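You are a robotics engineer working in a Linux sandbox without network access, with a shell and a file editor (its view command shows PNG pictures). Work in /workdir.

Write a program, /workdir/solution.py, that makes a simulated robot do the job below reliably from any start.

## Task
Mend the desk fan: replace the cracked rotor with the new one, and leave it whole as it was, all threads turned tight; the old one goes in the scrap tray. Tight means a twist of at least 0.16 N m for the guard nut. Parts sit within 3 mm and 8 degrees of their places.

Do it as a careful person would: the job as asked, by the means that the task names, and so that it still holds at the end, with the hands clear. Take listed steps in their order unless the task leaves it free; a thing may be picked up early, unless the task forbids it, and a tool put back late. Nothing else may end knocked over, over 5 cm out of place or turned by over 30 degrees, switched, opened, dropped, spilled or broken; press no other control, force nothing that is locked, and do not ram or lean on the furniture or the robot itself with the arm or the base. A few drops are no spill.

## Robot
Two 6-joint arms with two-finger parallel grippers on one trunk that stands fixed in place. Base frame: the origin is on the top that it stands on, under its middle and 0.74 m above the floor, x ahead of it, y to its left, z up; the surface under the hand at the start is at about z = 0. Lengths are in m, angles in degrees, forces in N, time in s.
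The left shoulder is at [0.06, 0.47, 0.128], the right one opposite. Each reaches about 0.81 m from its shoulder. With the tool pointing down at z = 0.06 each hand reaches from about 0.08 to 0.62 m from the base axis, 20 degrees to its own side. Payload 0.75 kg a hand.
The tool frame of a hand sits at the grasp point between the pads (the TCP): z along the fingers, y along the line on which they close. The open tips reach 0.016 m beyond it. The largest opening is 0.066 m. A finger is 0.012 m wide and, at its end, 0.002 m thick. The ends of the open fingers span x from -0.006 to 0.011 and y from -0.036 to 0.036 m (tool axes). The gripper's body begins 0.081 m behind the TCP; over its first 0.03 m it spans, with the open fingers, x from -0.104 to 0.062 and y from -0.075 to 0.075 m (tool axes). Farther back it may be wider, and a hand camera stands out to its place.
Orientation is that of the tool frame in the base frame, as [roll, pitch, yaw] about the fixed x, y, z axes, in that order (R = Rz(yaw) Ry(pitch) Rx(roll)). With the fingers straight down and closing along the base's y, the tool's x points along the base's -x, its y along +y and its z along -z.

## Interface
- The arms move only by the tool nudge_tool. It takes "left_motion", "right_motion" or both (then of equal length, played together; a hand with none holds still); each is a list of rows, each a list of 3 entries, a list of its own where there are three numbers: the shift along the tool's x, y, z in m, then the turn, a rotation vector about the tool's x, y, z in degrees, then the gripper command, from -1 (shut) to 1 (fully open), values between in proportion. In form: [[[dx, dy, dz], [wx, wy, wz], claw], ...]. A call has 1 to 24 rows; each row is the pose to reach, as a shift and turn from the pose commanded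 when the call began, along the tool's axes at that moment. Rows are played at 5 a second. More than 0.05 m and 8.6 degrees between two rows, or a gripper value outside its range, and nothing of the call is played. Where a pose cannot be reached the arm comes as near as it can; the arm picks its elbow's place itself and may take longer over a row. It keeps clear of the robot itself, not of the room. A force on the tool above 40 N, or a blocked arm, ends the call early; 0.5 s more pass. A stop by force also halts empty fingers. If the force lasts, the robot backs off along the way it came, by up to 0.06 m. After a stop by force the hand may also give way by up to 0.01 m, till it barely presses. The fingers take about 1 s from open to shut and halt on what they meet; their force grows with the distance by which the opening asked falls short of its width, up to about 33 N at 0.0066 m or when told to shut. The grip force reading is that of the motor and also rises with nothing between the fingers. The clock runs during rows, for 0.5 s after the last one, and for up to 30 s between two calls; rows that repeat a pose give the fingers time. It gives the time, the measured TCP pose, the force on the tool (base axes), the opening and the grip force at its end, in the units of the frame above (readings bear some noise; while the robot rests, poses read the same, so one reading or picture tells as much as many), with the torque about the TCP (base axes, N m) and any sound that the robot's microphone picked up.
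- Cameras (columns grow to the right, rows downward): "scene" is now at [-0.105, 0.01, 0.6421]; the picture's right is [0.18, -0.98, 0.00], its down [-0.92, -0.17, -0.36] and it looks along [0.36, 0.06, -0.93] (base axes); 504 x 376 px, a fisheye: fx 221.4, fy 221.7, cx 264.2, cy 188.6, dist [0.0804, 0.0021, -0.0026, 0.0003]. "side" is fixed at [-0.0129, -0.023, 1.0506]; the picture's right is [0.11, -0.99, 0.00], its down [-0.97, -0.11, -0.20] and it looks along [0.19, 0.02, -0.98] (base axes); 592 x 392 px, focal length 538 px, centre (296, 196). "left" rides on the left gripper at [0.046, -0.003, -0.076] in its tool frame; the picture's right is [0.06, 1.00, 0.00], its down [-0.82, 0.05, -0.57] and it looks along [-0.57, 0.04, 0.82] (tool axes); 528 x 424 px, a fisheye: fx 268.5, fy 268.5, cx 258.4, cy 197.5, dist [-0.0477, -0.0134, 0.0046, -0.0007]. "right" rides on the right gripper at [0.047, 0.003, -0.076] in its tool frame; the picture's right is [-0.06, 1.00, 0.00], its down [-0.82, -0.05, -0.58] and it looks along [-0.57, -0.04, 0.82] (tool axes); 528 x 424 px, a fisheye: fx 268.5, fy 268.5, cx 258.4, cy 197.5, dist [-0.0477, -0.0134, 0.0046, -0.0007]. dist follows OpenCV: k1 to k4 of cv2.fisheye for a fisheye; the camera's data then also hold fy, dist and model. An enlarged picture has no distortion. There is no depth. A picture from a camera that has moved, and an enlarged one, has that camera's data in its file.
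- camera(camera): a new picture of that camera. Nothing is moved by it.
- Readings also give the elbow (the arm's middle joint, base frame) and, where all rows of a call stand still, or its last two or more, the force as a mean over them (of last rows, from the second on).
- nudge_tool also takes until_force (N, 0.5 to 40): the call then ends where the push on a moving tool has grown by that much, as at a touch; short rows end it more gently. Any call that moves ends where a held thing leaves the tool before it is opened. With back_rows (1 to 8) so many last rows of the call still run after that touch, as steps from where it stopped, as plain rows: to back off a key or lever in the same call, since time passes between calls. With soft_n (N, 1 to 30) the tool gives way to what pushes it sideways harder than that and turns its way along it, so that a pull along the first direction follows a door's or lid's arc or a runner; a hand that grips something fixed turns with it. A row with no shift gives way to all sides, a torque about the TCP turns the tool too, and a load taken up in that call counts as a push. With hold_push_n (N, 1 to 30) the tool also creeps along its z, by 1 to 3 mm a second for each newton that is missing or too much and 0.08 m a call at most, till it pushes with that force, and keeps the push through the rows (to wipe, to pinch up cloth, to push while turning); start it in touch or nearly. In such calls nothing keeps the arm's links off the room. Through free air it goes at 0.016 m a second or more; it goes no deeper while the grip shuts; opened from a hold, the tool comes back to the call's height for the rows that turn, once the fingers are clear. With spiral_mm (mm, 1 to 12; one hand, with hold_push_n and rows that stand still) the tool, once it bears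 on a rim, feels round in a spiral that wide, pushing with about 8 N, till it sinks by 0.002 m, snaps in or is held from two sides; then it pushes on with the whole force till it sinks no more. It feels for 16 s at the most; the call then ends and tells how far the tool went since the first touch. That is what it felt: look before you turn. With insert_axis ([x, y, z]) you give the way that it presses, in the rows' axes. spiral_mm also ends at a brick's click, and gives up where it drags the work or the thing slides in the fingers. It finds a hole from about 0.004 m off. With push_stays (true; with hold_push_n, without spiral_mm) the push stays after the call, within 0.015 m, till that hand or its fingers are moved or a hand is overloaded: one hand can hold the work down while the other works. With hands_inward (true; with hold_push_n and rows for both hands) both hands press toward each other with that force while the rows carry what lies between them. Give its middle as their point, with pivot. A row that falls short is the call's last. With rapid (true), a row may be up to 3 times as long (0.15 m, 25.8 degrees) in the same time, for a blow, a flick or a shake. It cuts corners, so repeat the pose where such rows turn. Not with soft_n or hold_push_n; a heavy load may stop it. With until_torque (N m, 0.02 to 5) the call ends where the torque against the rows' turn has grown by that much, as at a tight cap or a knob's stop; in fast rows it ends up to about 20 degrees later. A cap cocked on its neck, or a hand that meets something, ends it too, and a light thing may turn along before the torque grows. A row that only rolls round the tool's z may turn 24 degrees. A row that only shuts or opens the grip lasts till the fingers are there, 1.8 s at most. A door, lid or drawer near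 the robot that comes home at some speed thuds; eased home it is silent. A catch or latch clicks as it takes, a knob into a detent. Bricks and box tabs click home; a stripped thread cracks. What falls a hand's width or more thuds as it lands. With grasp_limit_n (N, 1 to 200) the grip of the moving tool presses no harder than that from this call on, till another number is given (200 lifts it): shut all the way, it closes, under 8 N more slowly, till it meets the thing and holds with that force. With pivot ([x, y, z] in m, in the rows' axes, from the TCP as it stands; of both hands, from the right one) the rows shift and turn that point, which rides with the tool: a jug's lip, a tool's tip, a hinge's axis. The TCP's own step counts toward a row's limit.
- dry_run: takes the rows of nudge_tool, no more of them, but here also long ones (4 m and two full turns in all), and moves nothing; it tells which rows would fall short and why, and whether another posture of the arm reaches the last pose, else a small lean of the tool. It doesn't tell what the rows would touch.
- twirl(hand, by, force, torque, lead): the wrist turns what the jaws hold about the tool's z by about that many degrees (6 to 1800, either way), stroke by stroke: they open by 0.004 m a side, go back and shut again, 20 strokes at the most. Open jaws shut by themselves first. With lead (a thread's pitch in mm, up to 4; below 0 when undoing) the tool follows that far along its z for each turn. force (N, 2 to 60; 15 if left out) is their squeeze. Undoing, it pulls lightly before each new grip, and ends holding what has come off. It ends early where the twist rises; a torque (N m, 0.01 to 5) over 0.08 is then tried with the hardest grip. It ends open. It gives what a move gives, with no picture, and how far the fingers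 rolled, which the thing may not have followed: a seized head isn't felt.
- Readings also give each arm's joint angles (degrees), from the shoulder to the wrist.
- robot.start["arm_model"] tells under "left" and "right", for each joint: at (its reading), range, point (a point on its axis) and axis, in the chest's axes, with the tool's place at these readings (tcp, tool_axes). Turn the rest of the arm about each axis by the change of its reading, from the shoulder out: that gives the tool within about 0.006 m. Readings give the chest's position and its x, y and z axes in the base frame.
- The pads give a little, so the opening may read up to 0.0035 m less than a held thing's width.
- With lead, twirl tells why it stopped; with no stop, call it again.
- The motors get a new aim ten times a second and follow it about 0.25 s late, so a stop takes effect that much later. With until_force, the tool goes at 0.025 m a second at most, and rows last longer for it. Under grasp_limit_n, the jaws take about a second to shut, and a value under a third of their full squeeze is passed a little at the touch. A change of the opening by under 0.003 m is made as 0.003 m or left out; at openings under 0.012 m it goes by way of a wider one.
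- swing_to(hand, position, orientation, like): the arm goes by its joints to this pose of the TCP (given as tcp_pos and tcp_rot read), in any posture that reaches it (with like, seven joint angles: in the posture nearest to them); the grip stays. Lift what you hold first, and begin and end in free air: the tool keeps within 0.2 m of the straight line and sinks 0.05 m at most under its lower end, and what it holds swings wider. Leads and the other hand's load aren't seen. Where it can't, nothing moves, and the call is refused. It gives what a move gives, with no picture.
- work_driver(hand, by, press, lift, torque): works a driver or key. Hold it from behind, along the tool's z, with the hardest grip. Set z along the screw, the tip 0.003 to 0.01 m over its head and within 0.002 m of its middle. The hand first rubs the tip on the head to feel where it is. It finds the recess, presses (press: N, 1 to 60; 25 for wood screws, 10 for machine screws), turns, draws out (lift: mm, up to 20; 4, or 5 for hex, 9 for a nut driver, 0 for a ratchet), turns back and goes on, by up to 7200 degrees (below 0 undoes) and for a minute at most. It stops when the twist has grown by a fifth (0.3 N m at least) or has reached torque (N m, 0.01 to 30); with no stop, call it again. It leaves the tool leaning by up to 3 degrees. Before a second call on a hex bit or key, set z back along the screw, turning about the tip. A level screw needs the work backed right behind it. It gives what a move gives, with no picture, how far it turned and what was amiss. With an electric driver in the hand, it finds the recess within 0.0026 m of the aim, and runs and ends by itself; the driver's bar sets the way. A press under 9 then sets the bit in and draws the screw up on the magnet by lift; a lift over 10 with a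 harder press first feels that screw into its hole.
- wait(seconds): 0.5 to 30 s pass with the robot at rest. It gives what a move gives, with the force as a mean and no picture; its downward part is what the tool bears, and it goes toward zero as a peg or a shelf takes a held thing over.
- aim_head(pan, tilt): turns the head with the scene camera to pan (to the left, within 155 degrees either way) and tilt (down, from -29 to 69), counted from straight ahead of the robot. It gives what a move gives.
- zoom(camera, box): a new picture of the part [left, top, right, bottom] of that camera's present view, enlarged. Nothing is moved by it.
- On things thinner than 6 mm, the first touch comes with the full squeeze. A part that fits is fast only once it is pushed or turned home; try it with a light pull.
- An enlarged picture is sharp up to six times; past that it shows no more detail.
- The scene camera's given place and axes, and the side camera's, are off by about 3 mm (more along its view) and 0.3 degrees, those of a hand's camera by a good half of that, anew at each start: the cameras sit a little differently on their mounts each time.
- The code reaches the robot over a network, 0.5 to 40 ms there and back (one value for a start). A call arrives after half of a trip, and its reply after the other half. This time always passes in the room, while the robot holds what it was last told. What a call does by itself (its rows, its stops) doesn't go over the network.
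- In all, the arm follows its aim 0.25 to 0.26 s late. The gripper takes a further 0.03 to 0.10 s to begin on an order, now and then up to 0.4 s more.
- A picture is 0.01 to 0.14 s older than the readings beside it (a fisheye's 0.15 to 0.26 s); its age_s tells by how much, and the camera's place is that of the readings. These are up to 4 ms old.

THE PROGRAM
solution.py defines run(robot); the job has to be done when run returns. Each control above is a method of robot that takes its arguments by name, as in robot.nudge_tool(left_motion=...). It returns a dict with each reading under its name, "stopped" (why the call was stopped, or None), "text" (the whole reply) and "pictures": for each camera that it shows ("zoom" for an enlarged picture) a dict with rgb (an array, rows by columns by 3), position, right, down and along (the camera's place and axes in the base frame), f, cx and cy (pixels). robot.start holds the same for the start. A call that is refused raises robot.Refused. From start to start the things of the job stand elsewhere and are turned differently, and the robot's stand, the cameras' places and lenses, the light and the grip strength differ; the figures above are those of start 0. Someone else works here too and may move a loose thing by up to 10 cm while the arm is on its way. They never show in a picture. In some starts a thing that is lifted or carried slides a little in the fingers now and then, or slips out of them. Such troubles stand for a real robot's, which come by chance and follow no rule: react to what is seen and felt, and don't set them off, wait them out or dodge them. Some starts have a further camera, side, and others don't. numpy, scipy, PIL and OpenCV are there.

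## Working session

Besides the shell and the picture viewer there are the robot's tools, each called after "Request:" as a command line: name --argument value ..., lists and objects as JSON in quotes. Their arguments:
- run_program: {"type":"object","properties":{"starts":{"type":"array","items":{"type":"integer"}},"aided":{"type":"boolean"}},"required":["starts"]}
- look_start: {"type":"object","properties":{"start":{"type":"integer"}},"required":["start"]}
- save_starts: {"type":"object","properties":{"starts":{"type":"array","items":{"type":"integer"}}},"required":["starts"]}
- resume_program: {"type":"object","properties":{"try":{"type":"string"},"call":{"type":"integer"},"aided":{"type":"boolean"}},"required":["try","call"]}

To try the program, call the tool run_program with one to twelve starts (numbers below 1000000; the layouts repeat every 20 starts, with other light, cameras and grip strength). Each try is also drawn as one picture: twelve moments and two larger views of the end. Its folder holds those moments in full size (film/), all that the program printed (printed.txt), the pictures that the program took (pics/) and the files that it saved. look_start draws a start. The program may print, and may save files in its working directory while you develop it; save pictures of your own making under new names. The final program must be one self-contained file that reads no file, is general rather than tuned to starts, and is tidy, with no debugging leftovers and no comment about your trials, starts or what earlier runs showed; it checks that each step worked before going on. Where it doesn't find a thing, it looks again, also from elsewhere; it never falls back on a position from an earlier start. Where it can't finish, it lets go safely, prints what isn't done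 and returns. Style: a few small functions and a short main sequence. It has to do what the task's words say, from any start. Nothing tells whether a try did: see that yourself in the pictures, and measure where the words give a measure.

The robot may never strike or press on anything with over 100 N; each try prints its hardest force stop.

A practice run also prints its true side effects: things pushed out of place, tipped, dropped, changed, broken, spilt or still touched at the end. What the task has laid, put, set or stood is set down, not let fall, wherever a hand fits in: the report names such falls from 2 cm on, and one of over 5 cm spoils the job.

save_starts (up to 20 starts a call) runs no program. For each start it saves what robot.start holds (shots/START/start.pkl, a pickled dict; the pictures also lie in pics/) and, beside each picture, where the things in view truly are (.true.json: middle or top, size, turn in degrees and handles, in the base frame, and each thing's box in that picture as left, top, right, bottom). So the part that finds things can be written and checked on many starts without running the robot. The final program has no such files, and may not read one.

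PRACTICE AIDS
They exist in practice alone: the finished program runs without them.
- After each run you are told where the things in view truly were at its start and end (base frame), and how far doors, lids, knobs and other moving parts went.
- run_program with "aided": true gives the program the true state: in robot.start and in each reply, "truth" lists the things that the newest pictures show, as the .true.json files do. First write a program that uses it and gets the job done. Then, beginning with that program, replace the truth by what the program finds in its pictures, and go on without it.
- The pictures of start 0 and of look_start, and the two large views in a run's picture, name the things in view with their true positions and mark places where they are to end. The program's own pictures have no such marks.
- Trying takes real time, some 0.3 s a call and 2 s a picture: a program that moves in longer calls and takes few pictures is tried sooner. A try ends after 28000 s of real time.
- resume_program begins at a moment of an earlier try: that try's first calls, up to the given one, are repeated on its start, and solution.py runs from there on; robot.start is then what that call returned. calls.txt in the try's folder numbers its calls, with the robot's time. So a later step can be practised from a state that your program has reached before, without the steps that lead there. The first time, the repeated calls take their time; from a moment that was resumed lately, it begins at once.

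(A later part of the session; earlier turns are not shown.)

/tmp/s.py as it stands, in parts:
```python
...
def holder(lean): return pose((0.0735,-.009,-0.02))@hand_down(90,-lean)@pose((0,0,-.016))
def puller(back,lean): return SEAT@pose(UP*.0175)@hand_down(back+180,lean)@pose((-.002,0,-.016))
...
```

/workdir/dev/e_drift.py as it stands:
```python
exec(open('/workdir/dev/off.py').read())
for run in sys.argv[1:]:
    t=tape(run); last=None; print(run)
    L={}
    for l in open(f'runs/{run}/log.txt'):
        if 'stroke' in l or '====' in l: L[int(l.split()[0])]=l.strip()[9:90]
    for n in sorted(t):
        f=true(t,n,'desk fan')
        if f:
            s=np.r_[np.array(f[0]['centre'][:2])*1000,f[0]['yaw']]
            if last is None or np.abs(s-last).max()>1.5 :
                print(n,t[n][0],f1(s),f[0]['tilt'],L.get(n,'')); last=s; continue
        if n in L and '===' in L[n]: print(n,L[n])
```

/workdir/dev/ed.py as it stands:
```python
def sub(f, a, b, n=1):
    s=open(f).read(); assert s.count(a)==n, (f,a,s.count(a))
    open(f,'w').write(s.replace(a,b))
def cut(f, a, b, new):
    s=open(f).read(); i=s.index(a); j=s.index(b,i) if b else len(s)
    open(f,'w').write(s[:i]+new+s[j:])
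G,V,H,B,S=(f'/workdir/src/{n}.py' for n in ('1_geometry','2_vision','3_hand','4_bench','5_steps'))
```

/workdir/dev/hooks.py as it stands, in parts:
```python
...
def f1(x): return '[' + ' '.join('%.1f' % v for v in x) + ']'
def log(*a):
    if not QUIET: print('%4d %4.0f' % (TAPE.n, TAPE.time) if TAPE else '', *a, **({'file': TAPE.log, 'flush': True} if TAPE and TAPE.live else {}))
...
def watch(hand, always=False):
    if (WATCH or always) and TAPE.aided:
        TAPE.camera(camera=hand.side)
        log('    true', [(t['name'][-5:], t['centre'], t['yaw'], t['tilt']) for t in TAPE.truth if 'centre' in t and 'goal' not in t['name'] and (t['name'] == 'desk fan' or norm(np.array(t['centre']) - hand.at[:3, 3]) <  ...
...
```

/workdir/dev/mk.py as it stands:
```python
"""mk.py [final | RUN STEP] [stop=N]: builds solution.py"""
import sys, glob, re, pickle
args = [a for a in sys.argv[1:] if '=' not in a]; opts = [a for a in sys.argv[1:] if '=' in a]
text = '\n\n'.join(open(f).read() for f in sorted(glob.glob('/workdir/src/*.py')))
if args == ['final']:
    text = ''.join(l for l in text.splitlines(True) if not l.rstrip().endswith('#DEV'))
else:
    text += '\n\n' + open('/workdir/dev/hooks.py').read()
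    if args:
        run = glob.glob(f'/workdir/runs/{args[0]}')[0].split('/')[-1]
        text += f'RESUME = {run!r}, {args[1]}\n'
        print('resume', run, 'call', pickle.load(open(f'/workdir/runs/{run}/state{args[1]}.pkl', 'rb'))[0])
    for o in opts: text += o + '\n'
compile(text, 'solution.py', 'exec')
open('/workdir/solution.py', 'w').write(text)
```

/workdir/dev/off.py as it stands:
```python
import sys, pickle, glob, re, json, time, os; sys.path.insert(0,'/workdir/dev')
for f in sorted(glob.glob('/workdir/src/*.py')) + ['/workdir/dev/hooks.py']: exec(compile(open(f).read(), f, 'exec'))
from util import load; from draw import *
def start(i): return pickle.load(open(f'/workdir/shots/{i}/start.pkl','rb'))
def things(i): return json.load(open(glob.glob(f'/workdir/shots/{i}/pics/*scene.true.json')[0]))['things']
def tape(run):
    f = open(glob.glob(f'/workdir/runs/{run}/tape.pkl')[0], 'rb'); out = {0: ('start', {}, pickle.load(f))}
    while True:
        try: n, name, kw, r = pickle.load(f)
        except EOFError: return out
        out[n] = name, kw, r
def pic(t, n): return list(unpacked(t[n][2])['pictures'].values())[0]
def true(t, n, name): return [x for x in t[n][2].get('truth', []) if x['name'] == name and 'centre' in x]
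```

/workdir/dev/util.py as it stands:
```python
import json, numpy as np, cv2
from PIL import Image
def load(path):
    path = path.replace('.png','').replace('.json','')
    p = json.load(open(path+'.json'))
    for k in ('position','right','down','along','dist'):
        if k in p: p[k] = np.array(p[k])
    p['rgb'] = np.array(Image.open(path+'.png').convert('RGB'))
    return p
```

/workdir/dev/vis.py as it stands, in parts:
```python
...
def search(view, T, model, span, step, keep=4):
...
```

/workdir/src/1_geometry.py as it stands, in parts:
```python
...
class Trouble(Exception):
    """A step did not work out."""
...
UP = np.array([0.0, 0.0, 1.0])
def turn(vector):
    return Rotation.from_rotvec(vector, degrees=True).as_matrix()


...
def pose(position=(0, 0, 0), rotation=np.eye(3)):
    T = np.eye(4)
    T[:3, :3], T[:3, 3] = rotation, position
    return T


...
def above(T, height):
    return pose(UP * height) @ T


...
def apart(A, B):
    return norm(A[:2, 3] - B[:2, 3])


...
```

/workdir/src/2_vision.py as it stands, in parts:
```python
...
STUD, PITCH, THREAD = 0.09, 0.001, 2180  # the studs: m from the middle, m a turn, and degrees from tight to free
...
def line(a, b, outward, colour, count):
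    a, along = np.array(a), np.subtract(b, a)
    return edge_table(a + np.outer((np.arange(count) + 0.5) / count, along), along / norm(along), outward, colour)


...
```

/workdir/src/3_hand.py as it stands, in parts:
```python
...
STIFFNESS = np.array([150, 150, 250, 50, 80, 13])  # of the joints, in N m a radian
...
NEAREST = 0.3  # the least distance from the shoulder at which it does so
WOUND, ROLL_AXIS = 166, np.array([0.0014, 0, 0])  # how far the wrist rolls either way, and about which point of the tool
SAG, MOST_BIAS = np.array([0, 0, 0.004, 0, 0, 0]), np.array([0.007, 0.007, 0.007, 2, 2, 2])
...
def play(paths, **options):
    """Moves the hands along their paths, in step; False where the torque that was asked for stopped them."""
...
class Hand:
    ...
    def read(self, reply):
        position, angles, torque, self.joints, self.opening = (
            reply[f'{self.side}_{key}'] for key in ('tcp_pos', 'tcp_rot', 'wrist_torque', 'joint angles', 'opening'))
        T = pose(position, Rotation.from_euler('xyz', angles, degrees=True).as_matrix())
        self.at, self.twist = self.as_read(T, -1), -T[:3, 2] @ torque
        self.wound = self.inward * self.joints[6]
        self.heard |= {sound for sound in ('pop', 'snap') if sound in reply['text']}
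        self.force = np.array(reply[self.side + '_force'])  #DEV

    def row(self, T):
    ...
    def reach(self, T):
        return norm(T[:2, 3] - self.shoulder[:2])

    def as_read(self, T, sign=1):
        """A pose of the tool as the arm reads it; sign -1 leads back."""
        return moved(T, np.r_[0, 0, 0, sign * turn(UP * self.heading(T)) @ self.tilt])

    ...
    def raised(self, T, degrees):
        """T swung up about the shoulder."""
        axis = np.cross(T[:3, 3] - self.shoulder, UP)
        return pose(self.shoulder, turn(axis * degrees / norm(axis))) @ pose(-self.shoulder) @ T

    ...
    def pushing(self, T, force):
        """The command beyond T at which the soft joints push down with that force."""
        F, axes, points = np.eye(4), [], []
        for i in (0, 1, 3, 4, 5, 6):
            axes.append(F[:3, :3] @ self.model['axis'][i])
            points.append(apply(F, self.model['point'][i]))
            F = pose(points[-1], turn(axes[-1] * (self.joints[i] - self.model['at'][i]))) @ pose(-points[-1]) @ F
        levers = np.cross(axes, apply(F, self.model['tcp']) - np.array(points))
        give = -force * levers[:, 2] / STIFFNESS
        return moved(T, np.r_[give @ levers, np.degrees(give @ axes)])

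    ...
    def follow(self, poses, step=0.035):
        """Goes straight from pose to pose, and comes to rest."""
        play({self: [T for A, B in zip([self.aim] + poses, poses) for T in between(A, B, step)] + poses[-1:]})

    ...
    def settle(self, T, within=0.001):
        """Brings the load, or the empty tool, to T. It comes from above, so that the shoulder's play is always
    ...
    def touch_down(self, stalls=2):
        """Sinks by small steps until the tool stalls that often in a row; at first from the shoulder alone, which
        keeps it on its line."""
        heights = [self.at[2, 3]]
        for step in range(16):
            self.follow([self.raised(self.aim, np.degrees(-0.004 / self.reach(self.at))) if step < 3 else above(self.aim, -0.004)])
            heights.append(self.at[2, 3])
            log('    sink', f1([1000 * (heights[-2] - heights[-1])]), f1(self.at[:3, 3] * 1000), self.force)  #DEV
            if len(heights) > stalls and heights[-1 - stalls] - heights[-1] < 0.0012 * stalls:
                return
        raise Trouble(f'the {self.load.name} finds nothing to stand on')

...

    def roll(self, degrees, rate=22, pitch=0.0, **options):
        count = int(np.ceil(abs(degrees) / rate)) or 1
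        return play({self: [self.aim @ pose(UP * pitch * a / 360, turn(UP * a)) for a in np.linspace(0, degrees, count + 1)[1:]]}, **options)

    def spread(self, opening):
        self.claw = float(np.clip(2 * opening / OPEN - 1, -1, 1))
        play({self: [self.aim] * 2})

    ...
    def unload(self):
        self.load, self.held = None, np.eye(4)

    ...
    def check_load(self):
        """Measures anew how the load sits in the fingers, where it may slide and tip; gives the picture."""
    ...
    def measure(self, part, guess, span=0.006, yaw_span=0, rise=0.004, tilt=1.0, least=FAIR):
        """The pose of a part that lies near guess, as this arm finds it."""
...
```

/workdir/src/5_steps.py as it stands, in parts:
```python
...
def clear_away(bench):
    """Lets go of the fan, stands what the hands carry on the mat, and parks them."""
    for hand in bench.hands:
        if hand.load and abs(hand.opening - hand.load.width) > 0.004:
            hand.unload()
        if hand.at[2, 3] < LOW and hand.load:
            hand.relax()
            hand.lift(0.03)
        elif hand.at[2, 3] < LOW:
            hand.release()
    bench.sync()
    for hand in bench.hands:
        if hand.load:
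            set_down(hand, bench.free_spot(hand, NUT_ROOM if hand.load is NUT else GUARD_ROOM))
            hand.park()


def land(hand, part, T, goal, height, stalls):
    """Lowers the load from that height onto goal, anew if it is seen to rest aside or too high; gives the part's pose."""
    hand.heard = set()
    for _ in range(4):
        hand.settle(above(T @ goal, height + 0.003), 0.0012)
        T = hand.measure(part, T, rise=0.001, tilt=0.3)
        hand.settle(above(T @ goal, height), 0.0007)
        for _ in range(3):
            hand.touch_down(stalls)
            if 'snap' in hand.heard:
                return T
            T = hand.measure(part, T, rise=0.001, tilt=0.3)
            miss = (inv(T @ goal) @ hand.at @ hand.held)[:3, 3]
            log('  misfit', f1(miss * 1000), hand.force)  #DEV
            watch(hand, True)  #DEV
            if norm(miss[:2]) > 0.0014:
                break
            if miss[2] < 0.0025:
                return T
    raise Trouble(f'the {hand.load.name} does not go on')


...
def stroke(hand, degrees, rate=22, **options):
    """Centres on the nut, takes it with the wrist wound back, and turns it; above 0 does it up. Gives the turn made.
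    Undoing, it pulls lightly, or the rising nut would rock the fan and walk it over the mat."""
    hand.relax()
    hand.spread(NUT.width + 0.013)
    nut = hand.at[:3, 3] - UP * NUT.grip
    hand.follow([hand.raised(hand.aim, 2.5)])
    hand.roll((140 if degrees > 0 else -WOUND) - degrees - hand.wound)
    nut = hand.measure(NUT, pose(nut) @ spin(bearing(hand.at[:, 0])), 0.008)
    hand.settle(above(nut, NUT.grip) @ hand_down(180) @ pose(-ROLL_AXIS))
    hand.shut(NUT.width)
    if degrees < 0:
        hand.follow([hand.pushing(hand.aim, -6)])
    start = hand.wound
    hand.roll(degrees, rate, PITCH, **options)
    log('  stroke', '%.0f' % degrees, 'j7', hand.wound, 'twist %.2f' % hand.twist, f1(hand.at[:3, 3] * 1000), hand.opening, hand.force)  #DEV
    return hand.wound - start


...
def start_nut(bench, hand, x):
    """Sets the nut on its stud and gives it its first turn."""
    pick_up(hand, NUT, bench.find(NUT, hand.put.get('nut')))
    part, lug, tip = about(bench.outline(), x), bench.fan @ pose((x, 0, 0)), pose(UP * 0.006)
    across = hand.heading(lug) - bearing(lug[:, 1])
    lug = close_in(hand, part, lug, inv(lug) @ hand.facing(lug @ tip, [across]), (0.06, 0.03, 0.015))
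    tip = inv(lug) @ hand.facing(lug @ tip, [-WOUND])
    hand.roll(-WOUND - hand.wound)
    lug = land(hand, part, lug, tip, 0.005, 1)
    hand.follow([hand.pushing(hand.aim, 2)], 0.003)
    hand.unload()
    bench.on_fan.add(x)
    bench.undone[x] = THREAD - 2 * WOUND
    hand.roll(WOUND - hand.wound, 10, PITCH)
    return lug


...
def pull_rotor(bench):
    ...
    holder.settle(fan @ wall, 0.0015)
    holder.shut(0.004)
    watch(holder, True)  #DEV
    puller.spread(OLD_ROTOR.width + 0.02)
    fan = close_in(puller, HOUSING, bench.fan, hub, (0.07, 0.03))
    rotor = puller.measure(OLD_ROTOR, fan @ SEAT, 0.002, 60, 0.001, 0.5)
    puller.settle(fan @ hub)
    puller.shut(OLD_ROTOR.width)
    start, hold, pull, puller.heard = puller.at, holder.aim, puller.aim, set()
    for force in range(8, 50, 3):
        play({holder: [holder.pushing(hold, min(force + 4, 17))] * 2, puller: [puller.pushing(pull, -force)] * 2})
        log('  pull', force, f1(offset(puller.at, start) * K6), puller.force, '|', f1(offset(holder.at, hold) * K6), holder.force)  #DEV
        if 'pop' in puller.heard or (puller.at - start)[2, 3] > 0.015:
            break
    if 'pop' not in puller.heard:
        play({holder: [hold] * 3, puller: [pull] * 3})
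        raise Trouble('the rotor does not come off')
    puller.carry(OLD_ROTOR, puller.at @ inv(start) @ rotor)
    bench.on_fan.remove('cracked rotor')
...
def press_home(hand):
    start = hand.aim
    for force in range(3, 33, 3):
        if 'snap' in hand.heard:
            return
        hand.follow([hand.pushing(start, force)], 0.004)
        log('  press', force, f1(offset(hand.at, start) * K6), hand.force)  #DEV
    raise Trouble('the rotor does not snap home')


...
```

```bash
cd /workdir; python3 - <<'EOF'
exec(open('/workdir/dev/ed.py').read())
cut(S, "    for _ in range(4):\n        hand.settle(above(T @ goal, height + 0.003), 0.0012)", "    raise Trouble(f'the {hand.load.name} does not go on')", '''    for aside in (0.0015, 0.0018, 0.0021, 0.0024):
        hand.settle(above(T @ goal, height + 0.003), 0.0012)
        T = hand.measure(part, T, rise=0.001, tilt=0.3)
        hand.settle(above(T @ goal, height), 0.0007)
        for high in (0.0025, 0.0035, 0.0045):
            hand.touch_down(stalls)
            if 'snap' in hand.heard:
                return T
            hand.check_load()
            gap = (hand.at @ hand.held - T @ goal)[2, 3]
            log('  gap %.1f' % (gap * 1000))  #DEV
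            if gap < high:
                T = hand.measure(part, above(T, gap - 0.0006), rise=0.0003, tilt=0.3)
                log('  misfit', f1((inv(T @ goal) @ hand.at @ hand.held)[:3, 3] * 1000), hand.force)  #DEV
                watch(hand, True)  #DEV
                if apart(hand.at @ hand.held, T @ goal) < aside:
                    return T
                break
''')
cut(H, '        """Sinks by small steps until', "        raise Trouble(f'the {self.load.name} finds nothing", '''        """Sinks by small steps until the tool bears on something or stalls that often in a row; at first from the
        shoulder alone, which keeps it on its line."""
        heights = [self.at[2, 3]]
        for step in range(17):
            if self.force[2] > 18 or step >= stalls and heights[-1 - stalls] - heights[-1] < 0.0012 * stalls:
                return
            self.follow([self.raised(self.aim, np.degrees(-0.004 / self.reach(self.at))) if step < 3 else above(self.aim, -0.004)])
            heights.append(self.at[2, 3])
            log('    sink', f1([1000 * (heights[-2] - heights[-1])]), f1(self.at[:3, 3] * 1000), self.force)  #DEV
''')
sub(H, '''        position, angles, torque, self.joints, self.opening = (
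            reply[f'{self.side}_{key}'] for key in ('tcp_pos', 'tcp_rot', 'wrist_torque', 'joint angles', 'opening'))
''', '''        position, angles, force, torque, self.joints, self.opening = (
            reply[f'{self.side}_{key}'] for key in ('tcp_pos', 'tcp_rot', 'force', 'wrist_torque', 'joint angles', 'opening'))
''')
sub(H, "self.at, self.twist = self.as_read(T, -1), -T[:3, 2] @ torque", "self.at, self.force, self.twist = self.as_read(T, -1), np.array(force), -T[:3, 2] @ torque")
sub(H, "        self.force = np.array(reply[self.side + '_force'])  #DEV\n", "")
sub(H, '"""The command beyond T at which the soft joints push down with that force."""', '"""The command beyond T at which the soft joints push with that force."""')
sub(H, "give = -force * levers[:, 2] / STIFFNESS", "give = levers @ force / STIFFNESS")
sub(S, "hand.pushing(hand.aim, -6)", "hand.pushing(hand.aim, 6 * UP)")
sub(S, "hand.pushing(hand.aim, 2)", "hand.pushing(hand.aim, -2 * UP)")
sub(S, "hand.pushing(start, force)", "hand.pushing(start, -force * UP)")
sub(S, "    start, hold, pull, puller.heard = puller.at, holder.aim, puller.aim, set()\n", "    start, hold, pull, puller.heard = puller.at, holder.aim, puller.pushing(puller.aim, puller.force * [1, 1, 0]), set()\n")
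sub(S, "holder.pushing(hold, min(force + 4, 17))] * 2, puller: [puller.pushing(pull, -force)]", "holder.pushing(hold, -min(force + 4, 17) * UP)] * 2, puller: [puller.pushing(pull, force * UP)]")
EOF
grep -n "pushing" src/*.py; grep -h "stroke\|fit nut" runs/051_start17/log.txt | sed -n '1,8p;28,60p' | sed 's/ sd \[[^]]*\]//' | cut -c1-170; python3 dev/e_drift.py 051_start2
```

```text
src/3_hand.py:128:    def pushing(self, T, force):
src/5_steps.py:187:        hand.follow([hand.pushing(hand.aim, 6 * UP)])
src/5_steps.py:227:    hand.follow([hand.pushing(hand.aim, -2 * UP)], 0.003)
src/5_steps.py:326:    start, hold, pull, puller.heard = puller.at, holder.aim, puller.pushing(puller.aim, puller.force * [1, 1, 0]), set()
src/5_steps.py:328:        play({holder: [holder.pushing(hold, -min(force + 4, 17) * UP)] * 2, puller: [puller.pushing(pull, force * UP)] * 2})
src/5_steps.py:362:        hand.follow([hand.pushing(start, -force * UP)], 0.004)
  23   36   fit nut r q 0.98 n 43 d [2.1 0.4 0.4 0.0 -0.0 -0.0] at [322.6 -132.8 98.6] y72 t0.0 TRUE [322.0 -138.0 106.0] y-87.0 t0
  27   44   stroke -328 j7 -166.2 twist -0.05 [323.8 -135.6 122.1] 0.0244 [-2.1 -5.1 -3. ]
  32   51   fit nut r q 0.98 n 42 d [1.4 2.0 0.6 0.0 -0.0 -0.0] at [324.7 -133.6 99.7] y66 t0.0 TRUE [325.0 -139.0 107.0] y-122.0 t0
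  37   61   stroke -333 j7 -165.4 twist -0.04 [325.8 -134.2 125.1] 0.0246 [-3.  -4.4 -4.2]
  42   68   fit nut r q 0.98 n 45 d [-0.5 0.2 -1.7 0.0 -0.0 0.0] at [325.6 -134.1 100.7] y67 t0.0 TRUE [326.0 -139.0 108.0] y-151.0 t0
  47   78   stroke -333 j7 -165.9 twist -0.07 [327.2 -135.3 123.3] 0.0248 [ 0.  -1.6 -4.7]
  52   85   fit nut r q 1.00 n 43 d [-0.1 0.8 1.0 0.0 0.0 -0.0] at [326.6 -134.2 101.5] y67 t0.0 TRUE [326.0 -140.0 109.0] y180.0 t0
  56   93   stroke -333 j7 -166.1 twist -0.04 [326.9 -135.8 125.4] 0.0248 [-0.5 -2.3 -2.8]
 181  286   stroke -332 j7 -165.6 twist -0.05 [314.4 37.8 125.8] 0.0241 [ 0.8 -1.4 -0.6]
 186  292   fit nut l q 1.00 n 44 d [1.0 -0.9 0.9 0.0 0.0 -0.0] at [314.9 37.5 101.2] y-46 t0.0 TRUE [316.0 42.0 112.0] y96.0 t0
 190  300   stroke -333 j7 -165.7 twist -0.02 [314.9 38.6 124.3] 0.0244 [ 1.7 -1.   0.9]
 197  314   fit nut l q 1.00 n 27 d [-0.7 0.7 0.8 0.0 0.0 -0.0] at [370.7 266.3 47.6] y-33 t0.5 TRUE [371.0 267.0 57.0] y-72.0 t1
 218  336   fit nut S q 1.00 n 48 d [-4.5 -4.4 1.5 0.0 -0.0 -0.0] at [367.5 260.6 1.5] y-33 t0.0 TRUE [373.0 266.0 8.0] y-73.0 t0
 451  643   fit nut S q 1.00 n 48 d [-5.1 -2.5 1.8 -0.0 -0.0 -0.0] at [330.9 -370.5 1.8] y20 t0.0 TRUE [334.0 -369.0 8.0] y-133.0 t0
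 454  648   fit nut r q 1.00 n 48 d [4.1 1.6 -2.4 0.0 -0.0 -0.0] at [335.0 -368.8 -2.4] y-70 t0.0 TRUE [334.0 -369.0 8.0] y-133.0 t0
 457  652   fit nut r q 0.98 n 48 d [-0.5 0.2 1.7 0.0 0.0 -0.0] at [334.6 -368.7 -0.7] y-70 t0.0 TRUE [334.0 -369.0 8.0] y-133.0 t0
 462  658   fit nut r q 1.00 n 29 d [-0.1 -0.4 0.1 -0.0 0.0 -0.0] at [342.4 -365.7 22.6] y-70 t4.4 TRUE [342.0 -367.0 30.0] y-133.0 t4
 465  665   fit nut r q 1.00 n 29 d [0.0 -0.0 -0.3 0.0 0.0 -0.0] at [333.4 -138.8 148.6] y-84 t2.2 TRUE [333.0 -142.0 156.0] y-147.0 t2
 468  670   fit nut r q 1.00 n 29 d [0.1 0.1 -0.0 0.0 0.0 -0.0] at [331.5 -132.7 131.0] y-82 t0.3 TRUE [332.0 -136.0 139.0] y-145.0 t0
 470  672   fit nut r q 0.97 n 29 d [-0.1 -0.1 -0.1 -0.0 0.0 0.0] at [333.5 -130.8 119.4] y-82 t0.1 TRUE [334.0 -134.0 127.0] y-144.0 t0
 473  677   fit nut r q 1.00 n 29 d [-0.2 0.0 -0.1 -0.0 0.0 0.0] at [332.4 -131.2 112.5] y127 t0.2 TRUE [332.0 -136.0 120.0] y65.0 t1
 479  686   fit nut r q 1.00 n 29 d [0.0 -0.2 -0.0 0.0 -0.0 0.0] at [332.8 -129.8 104.5] y127 t0.5 TRUE [332.0 -135.0 112.0] y64.0 t0
 488  701   fit nut r q 1.00 n 44 d [0.8 1.3 0.6 -0.0 0.0 -0.0] at [332.6 -130.5 104.1] y11 t0.0 TRUE [331.0 -135.0 112.0] y94.0 t0
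 491  710   stroke 280 j7 140.7 twist 0.07 [331.8 -131.4 125.4] 0.0248 [1.2 0.  5.9]
 496  716   fit nut r q 1.00 n 44 d [1.2 0.7 0.9 0.0 0.0 -0.0] at [332.5 -130.4 103.6] y12 t0.0 TRUE [331.0 -135.0 111.0] y174.0 t0
 499  725   stroke 280 j7 140.2 twist 0.04 [331.7 -133.1 125.4] 0.0241 [-5.6 -8.3  3.3]
 504  731   fit nut r q 1.00 n 41 d [1.4 2.9 2.2 -0.0 -0.0 -0.0] at [332.4 -131.1 102.4] y12 t0.0 TRUE [331.0 -136.0 110.0] y-106.0 t0
 507  742   stroke 280 j7 140.2 twist 0.01 [331.6 -131.8 124.3] 0.0248 [1.7 1.4 8.9]
 512  748   fit nut r q 0.98 n 44 d [1.3 0.3 0.1 -0.0 0.0 0.0] at [332.4 -131.3 101.7] y12 t0.0 TRUE [331.0 -136.0 109.0] y-25.0 t0
 515  758   stroke 280 j7 140.4 twist 0.08 [331.4 -132.4 122.5] 0.0248 [1.1 0.1 8.5]
 520  764   fit nut r q 1.00 n 42 d [0.8 1.5 3.2 -0.0 0.0 -0.0] at [331.9 -131.2 101.3] y12 t0.0 TRUE [331.0 -136.0 108.0] y55.0 t0
 523  773   stroke 280 j7 140.2 twist 0.05 [331.2 -132.4 121.5] 0.0241 [2.9 2.3 9. ]
 528  779   fit nut r q 1.00 n 42 d [0.9 1.8 3.0 -0.0 0.0 -0.0] at [331.4 -131.2 100.2] y12 t0.0 TRUE [330.0 -136.0 108.0] y134.0 t0
 531  788   stroke 280 j7 140.3 twist 0.05 [330.8 -133.3 120.4] 0.0248 [3.6 0.6 9.6]
 536  794   fit nut r q 1.00 n 43 d [1.7 1.2 1.8 0.0 0.0 -0.0] at [332.0 -131.8 99.2] y12 t0.0 TRUE [330.0 -137.0 107.0] y-145.0 t0
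 540  804   stroke 280 j7 19.3 twist -0.24 [331.0 -132.6 119.9] 0.0248 [-0.7  1.  -0.4]
 557  820   fit nut S q 1.00 n 48 d [-4.5 -4.4 1.5 0.0 -0.0 -0.0] at [367.5 260.6 1.5] y-33 t0.0 TRUE [373.0 266.0 8.0] y-73.0 t0
 560  825   fit nut l q 1.00 n 48 d [3.8 2.0 -2.0 0.0 -0.0 -0.0] at [371.3 262.6 -2.0] y-124 t0.0 TRUE [373.0 266.0 8.0] y-73.0 t0
 562  828   fit nut l q 1.00 n 47 d [-0.0 1.4 1.5 0.0 -0.0 -0.0] at [371.3 264.0 -0.6] y-124 t0.0 TRUE [373.0 266.0 8.0] y-73.0 t0
 567  834   fit nut l q 1.00 n 29 d [-0.3 -0.5 -0.8 -0.0 -0.0 -0.0] at [376.8 260.2 21.6] y-124 t3.3 TRUE [377.0 262.0 30.0] y-73.0 t3
 570  841   fit nut l q 1.00 n 29 d [0.0 -0.2 -0.3 -0.0 -0.0 0.0] at [324.2 38.8 162.4] y-88 t0.1 TRUE [326.0 43.0 174.0] y-37.0 t1
051_start2
0 start [278.0 -84.0 -112.0] 0 == step 0 taking the right nut off
27 nudge_tool [276.0 -85.0 -109.0] 0  stroke -328 j7 -165.1 twist -0.04 [237.9 -167.6 124.0] 0.0243 [-1.4 -3.4  0.2]
36 nudge_tool [274.0 -85.0 -107.0] 0  stroke -333 j7 -166.2 twist 0.01 [239.7 -168.0 124.8] 0.0243 [-0.8 -0.9 -1.8]
54 nudge_tool [272.0 -87.0 -105.0] 0  stroke -333 j7 -166.1 twist -0.09 [241.2 -170.1 127.2] 0.0243 [-1.9 -2.7 -0.8]
72 nudge_tool [271.0 -89.0 -103.0] 0  stroke -333 j7 -166.1 twist -0.08 [243.6 -172.7 129.6] 0.0243 [ 0.2 -2.3 -0.6]
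156 ==== step 1 taking the left nut off
226 nudge_tool [272.0 -87.0 -103.0] 0 
228 nudge_tool [274.0 -86.0 -104.0] 0 
264 ==== step 2 taking the guard off
305 ==== step 3 scrapping the cracked rotor
322 nudge_tool [272.0 -84.0 -102.0] 0 
371 nudge_tool [270.0 -80.0 -99.0] 0 
386 nudge_tool [271.0 -83.0 -101.0] 1 
387 nudge_tool [271.0 -80.0 -99.0] 1 
426 ==== step 4 fitting the new rotor
482 ==== step 5 fitting the guard
532 ==== step 6 doing up the right nut
586 nudge_tool [272.0 -82.0 -100.0] 0   stroke 280 j7 140.2 twist 0.13 [250.2 -168.1 126.8] 0.0248 [ 1.4 -0.5  9.8]
631 nudge_tool [269.0 -83.0 -100.0] 0   stroke 280 j7 35.4 twist -0.29 [247.5 -167.9 125.2] 0.0243 [ 2.1  3.8 -1.4]
639 ==== step 7 doing up the left nut
695 nudge_tool [269.0 -81.0 -98.0] 0   stroke 280 j7 139.7 twist 0.02 [289.2 20.9 125.2] 0.0248 [-4.3  6.7  2.9]
724 nudge_tool [269.0 -79.0 -96.0] 0 
735 nudge_tool [267.0 -78.0 -98.0] 0   stroke 280 j7 24.7 twist -0.30 [287.0 23.7 120.6] 0.0242 [-4.2  6.9 -3.1]
738 nudge_tool [264.0 -79.0 -101.0] 0 
744 ==== step 8 leaving the fan in its place
```

```bash
cd /workdir; cat > dev/e_axis.py <<'EOF'
exec(open('/workdir/dev/off.py').read())
for d in sorted(glob.glob(f'/workdir/runs/{sys.argv[1]}*')):
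    f = open(d + '/tape.pkl', 'rb'); pickle.load(f); yaw = {}; last = {}
    while True:
        try: n, name, kw, r = pickle.load(f)
        except EOFError: break
        for s in ('left', 'right'):
            if s + '_tcp_rot' in r: last[s[0]] = Rotation.from_euler('xyz', r[s + '_tcp_rot'], degrees=True).as_matrix()[:2, :2]
        yaw[n] = dict(last)
    prev = None; out = []; step = 0
    for l in open(d + '/log.txt'):
        m = re.search(r'==== step (\d)', l)
        if m: step = int(m[1]); prev = None
        if 'stroke' in l or 'sink' in l: prev = None
        m = re.search(r'^ *(\d+) +\d+ +fit (fan|nut) ([lr]) q.* at \[(.*?)\]', l)
        if m and step in (0, 1, 6, 7):
            p = np.array(m[4].split(), float); R = yaw[int(m[1])][m[3]]
            if step > 5 and m[2] == 'nut' or not 90 < p[2] < 110: continue
            if prev and abs(np.linalg.det(R - prev[1])) > 1.5: out.append('%d%s %s' % (step, m[3], f1(np.linalg.solve(R - prev[1], (p - prev[0])[:2]))))
            prev = p, R
    print(d[-11:], *out)
EOF
timeout 300 python3 dev/e_axis.py 051; grep -h "camera at" runs/051*/log.txt
```

```text
/051_start0 0r [0.8 0.5] 1l [0.9 -0.3] 6r [0.0 -0.5] 7l [0.4 0.3]
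/051_start1 1l [1.0 -0.1] 6r [0.8 -0.1] 7l [0.9 0.4]
051_start10 0r [0.5 -0.1] 1l [1.1 0.0] 6r [0.0 -0.7] 7l [0.6 0.2]
051_start17 0r [1.0 -0.3] 1l [1.1 0.2] 6r [0.2 -0.9] 7l [0.5 0.2]
/051_start2 0r [1.0 1.2] 1l [1.0 0.1] 6r [0.2 -0.1] 7l [0.3 0.5]
/051_start6 1l [1.0 -0.1] 6r [0.7 -0.7] 7l [0.5 0.2]
   0    0 left camera at [48.5 -3.6 -78.5] [46.2 -2.3 -76.5] q 0.90
   0    0 right camera at [46.1 3.8 -78.1] [46.6 2.6 -74.9] q 0.84
   0    0 left camera at [46.7 -1.1 -77.5] [47.1 -2.5 -76.1] q 0.98
   0    0 right camera at [47.8 2.1 -74.3] [46.3 2.8 -75.3] q 0.84
   0    0 left camera at [45.6 -1.8 -76.8] [47.1 -2.8 -76.5] q 0.85
   0    0 right camera at [47.0 3.8 -74.8] [46.1 3.1 -75.4] q 0.95
   0    0 left camera at [46.8 -4.4 -76.8] [47.0 -2.2 -76.6] q 1.00
   0    0 right camera at [47.6 2.3 -77.0] [45.7 2.8 -75.0] q 0.77
   0    0 left camera at [45.1 -2.4 -74.9] [45.9 -2.8 -76.6] q 0.90
   0    0 right camera at [46.1 2.7 -75.3] [47.1 2.7 -75.4] q 0.98
   0    0 left camera at [45.7 -1.7 -76.0] [47.3 -3.6 -76.6] q 0.97
   0    0 right camera at [45.9 2.9 -74.1] [46.3 3.5 -74.9] q 1.00
```

```bash
cd /workdir; python3 - <<'EOF'
exec(open('/workdir/dev/ed.py').read())
sub(H, "np.array([0.0014, 0, 0])", "np.array([0.001, 0, 0])")
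cut(H, "    def roll(self, degrees", "    def spread(", '''    def roll(self, degrees, rate=22, pitch=0.0, centre=ROLL_AXIS, **options):
        """Screws the tool round the line along its z through centre."""
        angles, axis = np.linspace(0, degrees, 2 + int(abs(degrees) / rate))[1:], centre - ROLL_AXIS
        return play({self: [self.aim @ pose(axis + UP * pitch * a / 360, turn(UP * a)) @ pose(-axis) for a in angles]}, **options)

''')
sub(S, '''    hand.unload()
    bench.on_fan.add(x)
    bench.undone[x] = THREAD - 2 * WOUND
    hand.roll(WOUND - hand.wound, 10, PITCH)
''', '''    centre = hand.held[:3, 3]
    hand.unload()
    bench.on_fan.add(x)
    bench.undone[x] = THREAD - 2 * WOUND
    hand.roll(WOUND - hand.wound, 8, PITCH, centre)
''')
EOF
python3 dev/mk.py
```

```text
(no output)
```

Request:
run_program --starts '[1,7,8,19,3,4]' --aided true

```text
start 1: the program ran to its end; ended at 755 s after 512 calls; force stops 0; side effects: none; picture: runs/052_start1/film.png
truly, at the start (base frame, m): desk fan middle [0.292, 0.001, 0.053], turned -127.0 degrees; fan guard middle [0.292, 0.001, 0.104], turned -127.0 degrees; new rotor middle [0.252, -0.238, 0.014], turned -105.0 degrees; guard nut middle [0.346, 0.073, 0.106], turned -127.0 degrees; guard nut middle [0.237, -0.07, 0.106], turned -127.0 degrees; cracked rotor middle [0.289, 0.001, 0.078], turned -127.0 degrees; scrap tray top [0.26, 0.326, 0.004], turned -105.0 degrees; scrap tray middle [0.26, 0.326, 0.015], turned -105.0 degrees; leaflet middle [0.596, 0.017, 0.133], turned -92.0 degrees
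truly, at the end (base frame, m): desk fan middle [0.287, 0.007, 0.053], turned -129.0 degrees; fan guard middle [0.428, -0.335, 0.009], turned -74.0 degrees; new rotor middle [0.285, 0.005, 0.078], turned -94.0 degrees; guard nut middle [0.468, 0.389, 0.008], turned -93.0 degrees; guard nut middle [0.126, -0.148, 0.008], turned -118.0 degrees; cracked rotor middle [0.262, 0.335, 0.018], turned 145.0 degrees; scrap tray top [0.26, 0.325, 0.004], turned -105.0 degrees; scrap tray middle [0.26, 0.325, 0.015], turned -105.0 degrees
Trouble in fitting the guard: out of reach
Trouble in fitting the guard: out of reach
Trouble in fitting the guard: out of reach
Trouble in fitting the guard: out of reach
Trouble in fitting the guard: out of reach
Not done: fitting the guard, doing up the right nut, doing up the left nut, leaving the fan in its place

start 7: the program ran to its end; ended at 1051 s after 683 calls; force stops 0; side effects: none; picture: runs/052_start7/film.png
truly, at the start (base frame, m): desk fan middle [0.301, -0.021, 0.053], turned -90.0 degrees; fan guard middle [0.301, -0.021, 0.104], turned -90.0 degrees; new rotor middle [0.3, -0.237, 0.014], turned -80.0 degrees; guard nut middle [0.301, 0.069, 0.106], turned -90.0 degrees; guard nut middle [0.3, -0.111, 0.106], turned -90.0 degrees; cracked rotor middle [0.299, -0.023, 0.078], turned -90.0 degrees; scrap tray top [0.286, 0.254, 0.004], turned -111.0 degrees; leaflet middle [0.511, -0.151, 0.133], turned -88.0 degrees; scrap tray middle [0.286, 0.254, 0.015], turned -111.0 degrees
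truly, at the end (base frame, m): desk fan middle [0.301, -0.03, 0.053], turned -96.0 degrees; fan guard middle [0.302, -0.029, 0.104], turned -96.0 degrees; new rotor middle [0.301, -0.032, 0.078], turned -68.0 degrees; guard nut middle [0.31, 0.06, 0.107], turned 50.0 degrees; guard nut middle [0.292, -0.119, 0.107], turned 38.0 degrees; cracked rotor middle [0.287, 0.255, 0.018], turned -81.0 degrees; scrap tray top [0.286, 0.254, 0.004], turned -111.0 degrees; scrap tray middle [0.286, 0.254, 0.015], turned -111.0 degrees; leaflet middle [0.511, -0.151, 0.133], turned -88.0 degrees
The fan is mended.

start 8: the program ran to its end; ended at 1044 s after 664 calls; force stops 0; side effects: none; picture: runs/052_start8/film.png
truly, at the start (base frame, m): desk fan middle [0.206, 0.027, 0.053], turned -97.0 degrees; fan guard middle [0.206, 0.027, 0.104], turned -97.0 degrees; new rotor middle [0.168, -0.251, 0.014], turned -37.0 degrees; guard nut middle [0.216, 0.117, 0.106], turned -97.0 degrees; guard nut middle [0.196, -0.062, 0.106], turned -97.0 degrees; cracked rotor middle [0.204, 0.026, 0.078], turned -97.0 degrees; scrap tray top [0.265, 0.325, 0.004], turned -94.0 degrees; scrap tray middle [0.265, 0.325, 0.015], turned -94.0 degrees; leaflet middle [0.524, -0.015, 0.133], turned -96.0 degrees
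truly, at the end (base frame, m): desk fan middle [0.198, 0.03, 0.053], turned -89.0 degrees; fan guard middle [0.197, 0.029, 0.104], turned -89.0 degrees; new rotor middle [0.199, 0.028, 0.078], turned -22.0 degrees; guard nut middle [0.196, 0.12, 0.107], turned 35.0 degrees; guard nut middle [0.199, -0.06, 0.106], turned 56.0 degrees; cracked rotor middle [0.262, 0.33, 0.018], turned -119.0 degrees; scrap tray top [0.265, 0.325, 0.004], turned -94.0 degrees; scrap tray middle [0.265, 0.325, 0.015], turned -94.0 degrees
The fan is mended.

start 19: the program ran to its end; ended at 1035 s after 665 calls; force stops 0; side effects: none; picture: runs/052_start19/film.png
truly, at the start (base frame, m): desk fan middle [0.203, -0.065, 0.053], turned -51.0 degrees; fan guard middle [0.203, -0.065, 0.104], turned -51.0 degrees; new rotor middle [0.396, -0.297, 0.014], turned 161.0 degrees; guard nut middle [0.147, 0.005, 0.106], turned -51.0 degrees; guard nut middle [0.259, -0.135, 0.106], turned -51.0 degrees; cracked rotor middle [0.203, -0.068, 0.078], turned -51.0 degrees; scrap tray top [0.279, 0.252, 0.004], turned -107.0 degrees; leaflet middle [0.6, -0.002, 0.133], turned -90.0 degrees; scrap tray middle [0.279, 0.252, 0.015], turned -107.0 degrees
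truly, at the end (base frame, m): desk fan middle [0.192, -0.063, 0.053], turned -44.0 degrees; fan guard middle [0.192, -0.063, 0.104], turned -44.0 degrees; new rotor middle [0.19, -0.063, 0.078], turned -151.0 degrees; guard nut middle [0.127, -0.001, 0.107], turned 82.0 degrees; guard nut middle [0.257, -0.125, 0.107], turned 93.0 degrees; cracked rotor middle [0.276, 0.252, 0.018], turned -89.0 degrees; scrap tray top [0.279, 0.252, 0.004], turned -107.0 degrees; scrap tray middle [0.279, 0.252, 0.015], turned -107.0 degrees
The fan is mended.

start 3: the program ran to its end; ended at 1012 s after 660 calls; force stops 0; side effects: none; picture: runs/052_start3/film.png
truly, at the start (base frame, m): desk fan middle [0.201, -0.033, 0.053], turned -74.0 degrees; fan guard middle [0.201, -0.033, 0.104], turned -74.0 degrees; new rotor middle [0.147, -0.27, 0.014], turned -13.0 degrees; guard nut middle [0.177, 0.054, 0.106], turned -74.0 degrees; guard nut middle [0.226, -0.119, 0.106], turned -74.0 degrees; cracked rotor middle [0.2, -0.035, 0.078], turned -74.0 degrees; scrap tray top [0.199, 0.239, 0.004], turned -123.0 degrees; leaflet middle [0.51, 0.028, 0.133], turned -97.0 degrees; scrap tray middle [0.199, 0.239, 0.015], turned -123.0 degrees
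truly, at the end (base frame, m): desk fan middle [0.199, -0.025, 0.053], turned -73.0 degrees; fan guard middle [0.199, -0.025, 0.104], turned -74.0 degrees; new rotor middle [0.2, -0.027, 0.078], turned -10.0 degrees; guard nut middle [0.173, 0.061, 0.107], turned 72.0 degrees; guard nut middle [0.225, -0.111, 0.107], turned 52.0 degrees; cracked rotor middle [0.197, 0.233, 0.018], turned 4.0 degrees; scrap tray top [0.199, 0.239, 0.004], turned -123.0 degrees; scrap tray middle [0.199, 0.239, 0.015], turned -123.0 degrees
The fan is mended.

start 4: the program ran to its end; ended at 893 s after 612 calls; force stops 0; side effects: none; picture: runs/052_start4/film.png
truly, at the start (base frame, m): desk fan middle [0.343, -0.041, 0.053], turned -76.0 degrees; fan guard middle [0.343, -0.041, 0.104], turned -76.0 degrees; new rotor middle [0.203, -0.321, 0.014], turned -124.0 degrees; guard nut middle [0.322, 0.046, 0.106], turned -76.0 degrees; guard nut middle [0.364, -0.129, 0.106], turned -76.0 degrees; cracked rotor middle [0.342, -0.043, 0.078], turned -76.0 degrees; scrap tray top [0.194, 0.219, 0.004], turned -109.0 degrees; scrap tray middle [0.194, 0.219, 0.015], turned -109.0 degrees; leaflet middle [0.587, -0.12, 0.133], turned -93.0 degrees
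truly, at the end (base frame, m): desk fan middle [0.348, -0.037, 0.053], turned -75.0 degrees; fan guard middle [0.348, -0.036, 0.104], turned -75.0 degrees; new rotor middle [0.346, -0.037, 0.078], turned -121.0 degrees; guard nut middle [0.374, 0.189, 0.008], turned -60.0 degrees; guard nut middle [0.159, -0.403, 0.013], turned 47.0 degrees; cracked rotor middle [0.195, 0.224, 0.018], turned -105.0 degrees; scrap tray top [0.194, 0.219, 0.004], turned -109.0 degrees; scrap tray middle [0.194, 0.219, 0.015], turned -109.0 degrees; leaflet middle [0.587, -0.12, 0.133], turned -93.0 degrees
Trouble in doing up the right nut: the nut is not where it was
Trouble in doing up the right nut: the nut is not where it was
Trouble in doing up the right nut: the nut is not where it was
Trouble in doing up the right nut: the nut is not where it was
Trouble in doing up the right nut: the nut is not where it was
Not done: doing up the right nut, doing up the left nut, leaving the fan in its place
```

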